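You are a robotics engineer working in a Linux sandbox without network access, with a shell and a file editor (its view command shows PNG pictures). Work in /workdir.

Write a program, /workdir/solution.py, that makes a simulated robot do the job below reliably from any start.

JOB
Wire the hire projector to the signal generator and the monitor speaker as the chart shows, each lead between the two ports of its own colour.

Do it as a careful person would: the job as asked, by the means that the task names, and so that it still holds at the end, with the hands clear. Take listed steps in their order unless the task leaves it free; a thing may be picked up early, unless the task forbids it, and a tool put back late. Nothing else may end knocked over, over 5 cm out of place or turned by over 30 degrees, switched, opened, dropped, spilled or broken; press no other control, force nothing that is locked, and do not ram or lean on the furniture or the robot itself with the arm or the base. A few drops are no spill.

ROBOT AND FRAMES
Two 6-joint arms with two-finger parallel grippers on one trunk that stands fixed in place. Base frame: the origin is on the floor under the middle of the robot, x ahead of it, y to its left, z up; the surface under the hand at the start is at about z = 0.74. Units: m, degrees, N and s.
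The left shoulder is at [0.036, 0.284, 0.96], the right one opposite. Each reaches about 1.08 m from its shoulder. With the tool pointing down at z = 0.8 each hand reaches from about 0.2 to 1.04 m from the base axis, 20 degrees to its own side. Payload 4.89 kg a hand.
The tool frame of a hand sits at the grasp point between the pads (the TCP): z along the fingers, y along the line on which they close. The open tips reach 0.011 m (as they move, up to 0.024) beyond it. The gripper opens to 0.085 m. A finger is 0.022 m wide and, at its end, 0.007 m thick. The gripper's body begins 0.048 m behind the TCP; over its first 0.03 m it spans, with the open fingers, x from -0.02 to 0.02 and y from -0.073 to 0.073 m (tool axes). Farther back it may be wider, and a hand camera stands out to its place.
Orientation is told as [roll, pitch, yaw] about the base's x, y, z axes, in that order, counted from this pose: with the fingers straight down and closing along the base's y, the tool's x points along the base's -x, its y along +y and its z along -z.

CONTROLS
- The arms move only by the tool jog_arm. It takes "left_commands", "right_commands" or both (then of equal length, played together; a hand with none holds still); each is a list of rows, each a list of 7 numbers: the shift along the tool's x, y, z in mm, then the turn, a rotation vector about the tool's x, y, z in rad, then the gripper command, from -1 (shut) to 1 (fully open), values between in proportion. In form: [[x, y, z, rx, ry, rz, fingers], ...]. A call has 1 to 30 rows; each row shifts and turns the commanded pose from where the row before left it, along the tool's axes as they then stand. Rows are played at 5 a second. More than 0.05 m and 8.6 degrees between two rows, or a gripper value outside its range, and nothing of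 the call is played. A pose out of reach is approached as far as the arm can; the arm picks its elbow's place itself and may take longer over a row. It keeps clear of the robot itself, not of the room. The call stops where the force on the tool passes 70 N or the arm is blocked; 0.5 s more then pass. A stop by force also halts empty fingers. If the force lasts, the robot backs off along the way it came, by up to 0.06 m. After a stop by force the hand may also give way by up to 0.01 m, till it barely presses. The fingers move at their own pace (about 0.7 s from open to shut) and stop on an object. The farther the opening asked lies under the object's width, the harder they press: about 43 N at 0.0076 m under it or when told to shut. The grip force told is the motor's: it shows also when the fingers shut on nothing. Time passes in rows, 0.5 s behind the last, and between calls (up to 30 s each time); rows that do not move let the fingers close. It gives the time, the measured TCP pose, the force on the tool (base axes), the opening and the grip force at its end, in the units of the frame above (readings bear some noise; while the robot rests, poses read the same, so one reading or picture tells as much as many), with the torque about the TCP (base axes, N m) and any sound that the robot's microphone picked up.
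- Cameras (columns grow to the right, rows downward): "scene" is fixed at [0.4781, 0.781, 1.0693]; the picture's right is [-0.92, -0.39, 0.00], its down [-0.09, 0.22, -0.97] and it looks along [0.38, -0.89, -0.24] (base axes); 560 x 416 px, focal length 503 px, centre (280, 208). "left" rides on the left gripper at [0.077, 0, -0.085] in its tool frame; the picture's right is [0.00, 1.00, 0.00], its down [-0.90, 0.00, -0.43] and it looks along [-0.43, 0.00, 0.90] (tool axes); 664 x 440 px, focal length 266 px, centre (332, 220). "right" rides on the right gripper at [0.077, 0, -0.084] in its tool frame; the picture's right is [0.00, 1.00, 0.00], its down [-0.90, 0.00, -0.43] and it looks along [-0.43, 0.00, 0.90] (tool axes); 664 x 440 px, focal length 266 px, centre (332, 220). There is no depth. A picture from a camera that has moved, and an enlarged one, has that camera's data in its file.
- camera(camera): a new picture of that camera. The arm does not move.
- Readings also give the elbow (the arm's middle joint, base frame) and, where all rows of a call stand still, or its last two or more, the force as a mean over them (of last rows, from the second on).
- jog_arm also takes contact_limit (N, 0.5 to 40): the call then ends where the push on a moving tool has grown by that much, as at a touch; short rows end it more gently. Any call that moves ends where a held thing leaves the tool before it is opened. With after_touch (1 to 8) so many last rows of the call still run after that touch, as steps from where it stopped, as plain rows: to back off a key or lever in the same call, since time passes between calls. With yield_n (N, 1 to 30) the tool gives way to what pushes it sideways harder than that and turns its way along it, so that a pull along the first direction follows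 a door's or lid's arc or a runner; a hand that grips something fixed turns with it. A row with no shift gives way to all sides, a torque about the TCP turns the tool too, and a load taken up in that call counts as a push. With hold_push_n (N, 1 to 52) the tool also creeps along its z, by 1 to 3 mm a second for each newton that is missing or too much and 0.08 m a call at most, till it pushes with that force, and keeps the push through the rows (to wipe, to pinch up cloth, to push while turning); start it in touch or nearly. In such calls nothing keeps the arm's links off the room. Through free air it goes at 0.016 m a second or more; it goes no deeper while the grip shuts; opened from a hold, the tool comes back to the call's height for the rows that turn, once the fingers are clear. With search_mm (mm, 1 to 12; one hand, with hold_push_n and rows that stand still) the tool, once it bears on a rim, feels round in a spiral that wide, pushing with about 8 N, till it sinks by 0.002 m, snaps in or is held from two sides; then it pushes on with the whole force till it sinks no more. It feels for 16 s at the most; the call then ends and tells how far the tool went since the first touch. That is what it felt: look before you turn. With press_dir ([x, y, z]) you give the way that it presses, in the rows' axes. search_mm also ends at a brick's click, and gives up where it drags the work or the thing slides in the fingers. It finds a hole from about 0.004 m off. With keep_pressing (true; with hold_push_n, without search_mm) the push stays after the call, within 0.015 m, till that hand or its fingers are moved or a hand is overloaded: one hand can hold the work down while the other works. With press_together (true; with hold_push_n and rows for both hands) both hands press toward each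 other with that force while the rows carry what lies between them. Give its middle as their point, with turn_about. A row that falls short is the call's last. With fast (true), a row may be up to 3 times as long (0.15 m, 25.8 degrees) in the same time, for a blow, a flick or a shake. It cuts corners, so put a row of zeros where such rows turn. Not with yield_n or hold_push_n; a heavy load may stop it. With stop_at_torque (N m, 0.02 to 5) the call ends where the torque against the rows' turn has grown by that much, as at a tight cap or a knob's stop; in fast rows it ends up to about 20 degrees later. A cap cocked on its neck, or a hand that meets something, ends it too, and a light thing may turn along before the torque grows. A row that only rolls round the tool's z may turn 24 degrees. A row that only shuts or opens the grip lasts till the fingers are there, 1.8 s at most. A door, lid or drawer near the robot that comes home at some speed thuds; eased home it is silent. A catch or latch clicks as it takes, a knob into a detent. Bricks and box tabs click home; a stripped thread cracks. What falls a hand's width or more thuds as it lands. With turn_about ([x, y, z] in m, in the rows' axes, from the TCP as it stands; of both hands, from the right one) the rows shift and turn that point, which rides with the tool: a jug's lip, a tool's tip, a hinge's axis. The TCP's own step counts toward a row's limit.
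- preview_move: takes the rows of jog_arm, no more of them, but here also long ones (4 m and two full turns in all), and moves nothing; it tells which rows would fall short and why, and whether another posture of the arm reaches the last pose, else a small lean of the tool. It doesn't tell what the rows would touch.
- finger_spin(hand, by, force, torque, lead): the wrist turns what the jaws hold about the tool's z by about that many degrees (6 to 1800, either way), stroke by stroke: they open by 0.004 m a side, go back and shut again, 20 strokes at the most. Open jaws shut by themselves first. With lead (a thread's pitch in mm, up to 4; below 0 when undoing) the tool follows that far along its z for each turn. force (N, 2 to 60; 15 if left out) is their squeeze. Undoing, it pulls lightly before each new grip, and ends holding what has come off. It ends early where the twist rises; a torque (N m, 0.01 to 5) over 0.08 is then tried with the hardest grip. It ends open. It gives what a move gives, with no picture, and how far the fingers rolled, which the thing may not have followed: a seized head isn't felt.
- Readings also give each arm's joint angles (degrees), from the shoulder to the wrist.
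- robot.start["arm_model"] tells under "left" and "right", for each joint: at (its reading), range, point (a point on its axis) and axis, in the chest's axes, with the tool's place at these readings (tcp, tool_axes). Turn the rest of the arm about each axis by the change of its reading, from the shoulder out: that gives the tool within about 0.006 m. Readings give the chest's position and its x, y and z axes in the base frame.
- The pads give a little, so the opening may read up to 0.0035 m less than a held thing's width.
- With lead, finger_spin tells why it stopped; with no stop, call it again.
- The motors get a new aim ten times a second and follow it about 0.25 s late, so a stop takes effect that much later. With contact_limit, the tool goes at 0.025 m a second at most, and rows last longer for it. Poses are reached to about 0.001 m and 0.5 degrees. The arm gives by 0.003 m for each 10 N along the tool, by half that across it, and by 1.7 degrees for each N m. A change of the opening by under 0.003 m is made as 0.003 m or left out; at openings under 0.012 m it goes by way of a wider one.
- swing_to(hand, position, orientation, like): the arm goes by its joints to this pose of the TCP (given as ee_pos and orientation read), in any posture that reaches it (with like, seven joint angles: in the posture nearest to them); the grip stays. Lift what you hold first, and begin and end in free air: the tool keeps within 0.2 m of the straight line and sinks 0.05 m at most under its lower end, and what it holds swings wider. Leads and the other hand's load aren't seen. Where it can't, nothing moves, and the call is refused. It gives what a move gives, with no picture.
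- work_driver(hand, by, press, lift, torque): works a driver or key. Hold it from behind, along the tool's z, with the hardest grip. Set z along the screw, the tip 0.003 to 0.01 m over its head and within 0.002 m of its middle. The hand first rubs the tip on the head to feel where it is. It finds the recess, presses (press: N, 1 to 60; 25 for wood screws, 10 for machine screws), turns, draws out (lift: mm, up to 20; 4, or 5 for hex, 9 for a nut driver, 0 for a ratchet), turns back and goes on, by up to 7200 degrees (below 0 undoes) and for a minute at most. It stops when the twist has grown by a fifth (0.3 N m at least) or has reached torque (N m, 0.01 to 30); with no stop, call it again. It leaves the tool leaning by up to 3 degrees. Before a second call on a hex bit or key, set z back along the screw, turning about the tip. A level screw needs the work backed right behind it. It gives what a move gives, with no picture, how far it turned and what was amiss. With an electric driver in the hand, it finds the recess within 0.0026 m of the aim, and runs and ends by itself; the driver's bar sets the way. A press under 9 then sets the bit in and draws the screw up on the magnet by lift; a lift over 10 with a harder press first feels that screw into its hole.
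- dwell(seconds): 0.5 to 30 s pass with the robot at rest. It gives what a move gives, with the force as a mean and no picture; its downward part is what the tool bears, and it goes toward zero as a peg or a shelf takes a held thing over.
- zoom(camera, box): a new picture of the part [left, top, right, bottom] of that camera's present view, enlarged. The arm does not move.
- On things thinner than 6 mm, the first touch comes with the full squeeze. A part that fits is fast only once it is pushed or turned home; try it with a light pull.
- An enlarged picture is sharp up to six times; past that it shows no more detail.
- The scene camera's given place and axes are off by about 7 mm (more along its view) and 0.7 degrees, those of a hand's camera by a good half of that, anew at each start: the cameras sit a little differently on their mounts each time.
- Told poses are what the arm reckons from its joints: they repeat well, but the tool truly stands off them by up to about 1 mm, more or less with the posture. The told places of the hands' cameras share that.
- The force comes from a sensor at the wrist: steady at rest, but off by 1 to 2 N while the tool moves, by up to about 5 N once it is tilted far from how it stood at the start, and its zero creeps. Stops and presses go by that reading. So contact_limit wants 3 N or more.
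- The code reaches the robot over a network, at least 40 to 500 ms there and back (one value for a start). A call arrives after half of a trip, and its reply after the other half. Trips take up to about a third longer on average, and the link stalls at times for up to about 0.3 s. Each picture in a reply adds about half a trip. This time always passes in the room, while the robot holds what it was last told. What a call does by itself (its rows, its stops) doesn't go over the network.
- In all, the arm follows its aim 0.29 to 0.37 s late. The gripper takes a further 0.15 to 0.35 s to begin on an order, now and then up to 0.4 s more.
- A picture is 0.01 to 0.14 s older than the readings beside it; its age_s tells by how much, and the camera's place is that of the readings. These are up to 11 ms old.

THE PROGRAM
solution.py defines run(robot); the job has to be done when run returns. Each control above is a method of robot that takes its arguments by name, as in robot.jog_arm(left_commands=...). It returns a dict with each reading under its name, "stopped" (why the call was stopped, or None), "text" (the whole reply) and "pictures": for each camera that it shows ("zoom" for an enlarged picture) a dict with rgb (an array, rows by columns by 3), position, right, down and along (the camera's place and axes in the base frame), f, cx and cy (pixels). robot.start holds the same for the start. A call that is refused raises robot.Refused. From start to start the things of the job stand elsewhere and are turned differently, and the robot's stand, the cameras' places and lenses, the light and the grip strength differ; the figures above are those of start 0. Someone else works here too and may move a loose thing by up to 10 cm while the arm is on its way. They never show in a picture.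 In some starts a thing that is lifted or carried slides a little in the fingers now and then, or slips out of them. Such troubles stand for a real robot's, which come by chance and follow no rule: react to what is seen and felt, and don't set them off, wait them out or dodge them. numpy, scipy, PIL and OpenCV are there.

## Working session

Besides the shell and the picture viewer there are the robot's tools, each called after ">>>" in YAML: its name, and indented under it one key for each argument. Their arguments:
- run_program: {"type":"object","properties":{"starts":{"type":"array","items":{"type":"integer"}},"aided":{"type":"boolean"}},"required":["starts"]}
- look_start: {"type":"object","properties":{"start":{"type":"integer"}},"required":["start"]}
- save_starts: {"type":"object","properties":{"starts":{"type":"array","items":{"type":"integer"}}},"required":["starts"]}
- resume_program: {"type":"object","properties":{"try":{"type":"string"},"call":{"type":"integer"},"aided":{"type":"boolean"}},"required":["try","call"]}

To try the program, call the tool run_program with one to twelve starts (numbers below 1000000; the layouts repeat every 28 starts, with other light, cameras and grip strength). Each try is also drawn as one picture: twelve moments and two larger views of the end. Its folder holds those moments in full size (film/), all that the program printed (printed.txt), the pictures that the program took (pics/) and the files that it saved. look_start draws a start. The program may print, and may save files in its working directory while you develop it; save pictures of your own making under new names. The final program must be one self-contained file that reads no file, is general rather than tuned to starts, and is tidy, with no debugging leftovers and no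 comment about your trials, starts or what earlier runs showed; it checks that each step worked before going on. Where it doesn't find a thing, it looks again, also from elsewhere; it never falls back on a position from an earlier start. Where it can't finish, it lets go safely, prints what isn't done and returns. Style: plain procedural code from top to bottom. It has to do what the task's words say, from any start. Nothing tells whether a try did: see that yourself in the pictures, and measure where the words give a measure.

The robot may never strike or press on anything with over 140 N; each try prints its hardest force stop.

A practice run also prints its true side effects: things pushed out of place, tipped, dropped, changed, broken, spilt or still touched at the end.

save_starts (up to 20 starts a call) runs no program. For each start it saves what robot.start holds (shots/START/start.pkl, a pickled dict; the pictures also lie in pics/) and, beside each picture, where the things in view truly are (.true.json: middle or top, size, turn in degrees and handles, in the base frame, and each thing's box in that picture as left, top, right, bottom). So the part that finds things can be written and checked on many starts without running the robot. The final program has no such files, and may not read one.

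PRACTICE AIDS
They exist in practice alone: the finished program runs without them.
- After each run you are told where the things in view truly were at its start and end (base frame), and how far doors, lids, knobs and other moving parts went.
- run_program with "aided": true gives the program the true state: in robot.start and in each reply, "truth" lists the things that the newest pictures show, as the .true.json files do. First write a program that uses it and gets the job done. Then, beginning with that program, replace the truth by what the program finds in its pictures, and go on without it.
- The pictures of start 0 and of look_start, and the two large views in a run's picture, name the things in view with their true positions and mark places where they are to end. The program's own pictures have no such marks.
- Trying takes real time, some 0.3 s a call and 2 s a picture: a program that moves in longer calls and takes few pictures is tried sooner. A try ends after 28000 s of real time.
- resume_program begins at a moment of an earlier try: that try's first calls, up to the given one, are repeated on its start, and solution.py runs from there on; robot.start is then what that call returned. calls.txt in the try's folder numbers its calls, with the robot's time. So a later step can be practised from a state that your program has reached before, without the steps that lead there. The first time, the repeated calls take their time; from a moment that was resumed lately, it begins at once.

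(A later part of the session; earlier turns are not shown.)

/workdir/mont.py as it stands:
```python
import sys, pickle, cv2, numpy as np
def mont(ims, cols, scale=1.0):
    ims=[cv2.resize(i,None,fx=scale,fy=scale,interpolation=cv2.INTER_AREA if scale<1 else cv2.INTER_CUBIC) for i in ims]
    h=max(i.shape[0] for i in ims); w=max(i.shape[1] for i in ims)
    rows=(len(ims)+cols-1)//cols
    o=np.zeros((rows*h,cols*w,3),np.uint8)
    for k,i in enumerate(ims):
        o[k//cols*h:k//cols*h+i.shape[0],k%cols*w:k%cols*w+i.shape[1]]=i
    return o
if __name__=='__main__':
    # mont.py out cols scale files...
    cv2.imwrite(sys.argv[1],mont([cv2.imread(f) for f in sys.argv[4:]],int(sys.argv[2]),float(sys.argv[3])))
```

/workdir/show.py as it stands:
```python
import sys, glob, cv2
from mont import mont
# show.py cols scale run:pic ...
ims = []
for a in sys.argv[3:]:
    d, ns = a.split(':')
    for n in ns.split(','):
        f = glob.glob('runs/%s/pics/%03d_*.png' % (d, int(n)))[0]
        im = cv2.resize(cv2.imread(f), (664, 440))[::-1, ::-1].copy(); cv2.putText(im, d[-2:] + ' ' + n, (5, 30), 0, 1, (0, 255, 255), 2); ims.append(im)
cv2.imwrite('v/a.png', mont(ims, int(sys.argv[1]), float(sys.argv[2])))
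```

View /workdir/v/a.png

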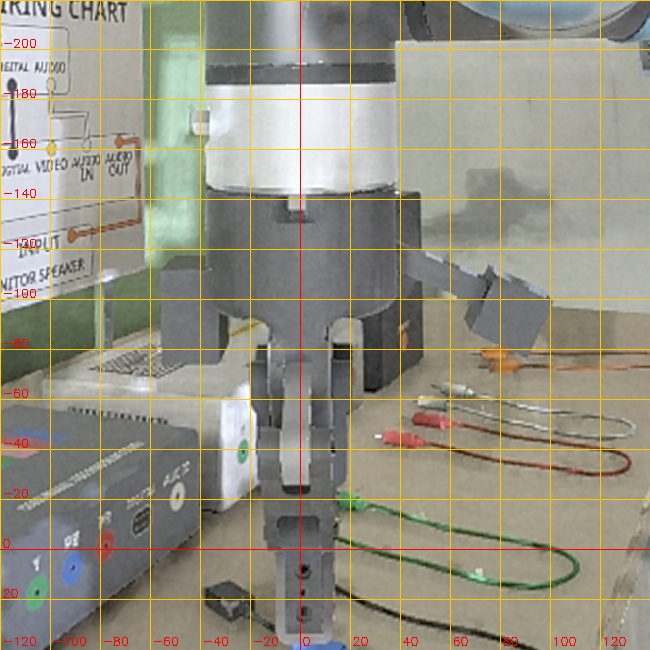

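View /workdir/v/b.png

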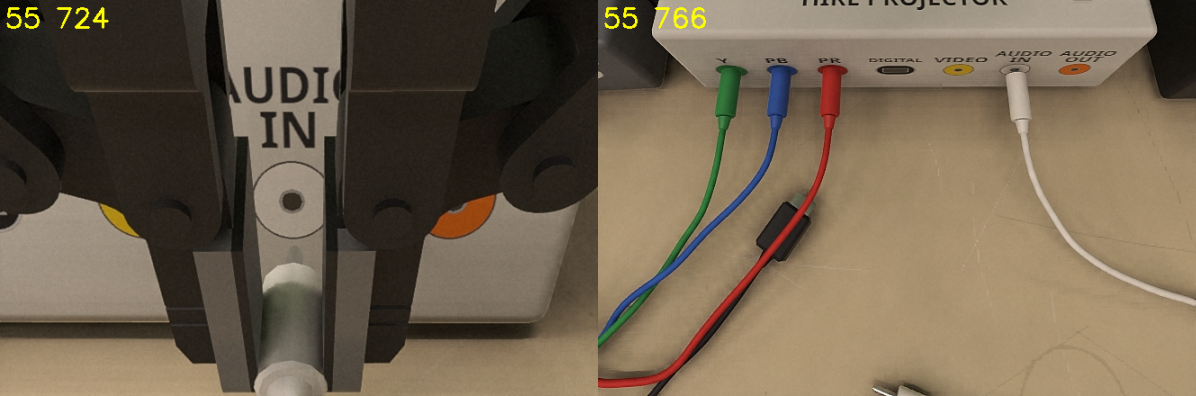

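```bash
cd /workdir; grep -h -e search -e ' met' -e ' home' -e ' shut' -e touch runs/014_start{28,43,44,55}/log.txt | sed 's/  */ /g' | python -c "
import sys,re
out='';t=''
for l in sys.stdin:
    l=re.sub(r'-?\d+\.\d{2,}', lambda m: '%.1f'%float(m.group()), l.split('] ',1)[1].strip())
    if l.startswith('touch'): t=l.split()[-1] if l.split()[-1]!=']' else l.split()[-2]
    elif l.startswith('shut'): h=l.split()[-1]
    elif l.startswith('met'): out=l.split(']')[0]+']'
    elif l.startswith('search'): out+=' S'+l[6:].split(']')[0]+']'
    elif ' S' in out: print(t, h, out, l[5:].split(']')[0])
"; grep -h hover runs/014_start{28,43,55}/log.txt | awk '{print $3,$4,$5}' | tr -d '[]' | awk '{printf "%.1f,%.1f ", $1, $2}'
```

```text
0.6] 767.3 met [-15.4 -0.5 -0.1 ] S [ 8.5 0.6 -0.6] green projector left False [-2.9 0.8 -0.4 
0.7] 767.4 met [-14.7 -0.2 0.9 ] S [ 9.6 0.7 -2.2] green generator left True [-0.6 1.3 -1.5 
0.7] 767.2 met [-15.5 -0.6 -1. ] S [ 7.1 1.1 -0.8] blue generator left True [0.1 0.7 0.2 
0.7] 767 met [-16.7 0.1 -0.2 ] S [ 8.2 1.2 -0.7] white generator left True [-3.0 1.2 -1.4 
0.8] 767.5 met [-14.9 -0.2 0.1 ] S [ 8.5 -2.1 -1.5] green generator left True [-0.4 0.0 -1.8 
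0.5] 767.1 met [-12.6 0.1 0.4 ] S [ 7.9 1.0 -1.8] white projector right True [ 1.7 1.0 -1.7 
0.8] 767.3 met [-14.4 0.5 0. ] S [ 8.0 -2.5 -1.8] white generator left True [-0.5 -0.9 -1.1 
-0.2] 766.6 met [-10.0 0.1 -0.7 ] S [ 1.9 -0.0 0.1 ] black projector left True [-1.4 0.9 -1. 
0.3] 767 met [-14.2 0.1 0.2 ] S [12.8 -2.4 0.8] orange speaker right False [ 3.7 -1.5 -0.2 
0.6] 766.9 met [-15.4 -1.2 -0.9 ] S [ 7.2 1.1 -2.0] green generator left True [-1.4 1.3 -2. 
0.5] 766.6 met [-15.1 -0.6 -0.4 ] S [ 8.9 0.8 -0.1] blue generator left True [-0.8 1.2 -0.8 
0.8] 766.4 met [-15.9 -0.2 0.4 ] S [ 8.1 0.3 -2.4] red projector left True [-1.8 0.8 -1.6 
0.6] 767 met [-16.8 -0.5 -0.3 ] S [ 8.6 0.8 -1.7] red generator left True [-2.9 1.1 -2.4 
-0.1] 766.3 met [-13.2 0.3 0.3 ] S [ 6.6 -1.1 -4.4] white projector right False [-2.1 -1.2 -1.2 
0.5] 767.1 met [-15.6 -1.0 -1. ] S [ 8.3 1.2 -1.8] white generator left True [-2.2 1.4 -2.9 
1.0,-0.3 1.3,-0.1 1.0,-0.1 1.7,-0.2 2.1,-0.4 2.1,-0.4 1.5,0.0 1.5,0.0 2.1,0.5 0.7,0.4 1.3,-0.2 2.2,0.8 1.2,0.2 0.9,0.4 1.0,0.1 1.3,-0.6 1.5,-0.6 2.4,-0.2 2.1,-0.1 2.4,0.3 2.8,-0.0 1.7,-0.1 1.4,0.2 2.0,0.3 2.1,-0.3 2.0,-0.7 2.4,0.3 1.5,-0.1 1.6,-0.3 2.1,-0.3 1.8,-0.2 1.7,-0.0 1.4,0.2 1.6,-0.1 0.9,-0.3 2.0,-0.1 1.6,0.1 2.2,-0.2 1.5,-0.3 1.7,-0.6 2.0,0.5 0.9,-0.5 0.3,-0.2 0.2,-0.3 
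```

```bash
cd /workdir; tail -22 runs/014_start44/log.txt | cut -c1-150 | grep -v inspect; tail -4 runs/014_start44/calls.txt; python show.py 2 0.8 014_start43:$(ls runs/014_start43/pics | grep png | awk -F_ '$1>470 {print $1}' | sed -n '3p;4p' | tr '\n' ',' | sed 's/,$//'); python -c "
import cv2,numpy as np
a=cv2.imread('runs/014_start44/film/11_3675s.png');b=cv2.imread('v/a.png');cv2.imwrite('v/a.png',np.hstack([cv2.resize(a,(int(640*b.shape[0]/400),b.shape[0])),b]))"
```

```text
[3484] step orange (array([ 0.7669, -0.054 ,  0.6761]), 'projector') ('right', 0.012, 0.007, False)
[3487]    hover [ 0.578  -0.3204]
[3492]    touch [ 0.3121 -0.3223  0.6026]
[3495]    shut 12.4 35 767.1
[3497] TROUBLE the orange port of the projector does not show where it was
[3582] scan 15 {'black': [], 'green': [[0.483, 0.82, 0.373, -3.005]], 'blue': [[0.911, 0.745, 0.179, -0.669], [0.533, 0.827, 0.338, -3.098]], 'red': [
[3586]    free? green [ 0.8195  0.3731 -3.0055] 302.5 0.08537
[3586] step green (array([ 0.8195,  0.3731, -3.0055]), 'generator') None
[3587]    free? blue [ 0.8273  0.3384 -3.0979] 209.3 31.16
[3587] step blue (array([ 0.8273,  0.3384, -3.0979]), 'generator') None
[3658] scan 15 {'black': [], 'green': [], 'blue': [[0.911, 0.745, 0.179, -0.669], [0.532, 0.827, 0.338, -3.096]], 'red': [[0.912, 0.774, 0.277, -0.445
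[3661]    free? blue [ 0.8255  0.3304 -2.837 ] 25.47 0
[3661] step blue (array([ 0.8255,  0.3304, -2.837 ]), 'generator') None
2145 3667.7 s jog_arm
2146 3670.6 s jog_arm
2147 3670.8 s zoom
2148 3674.7 s jog_arm
```

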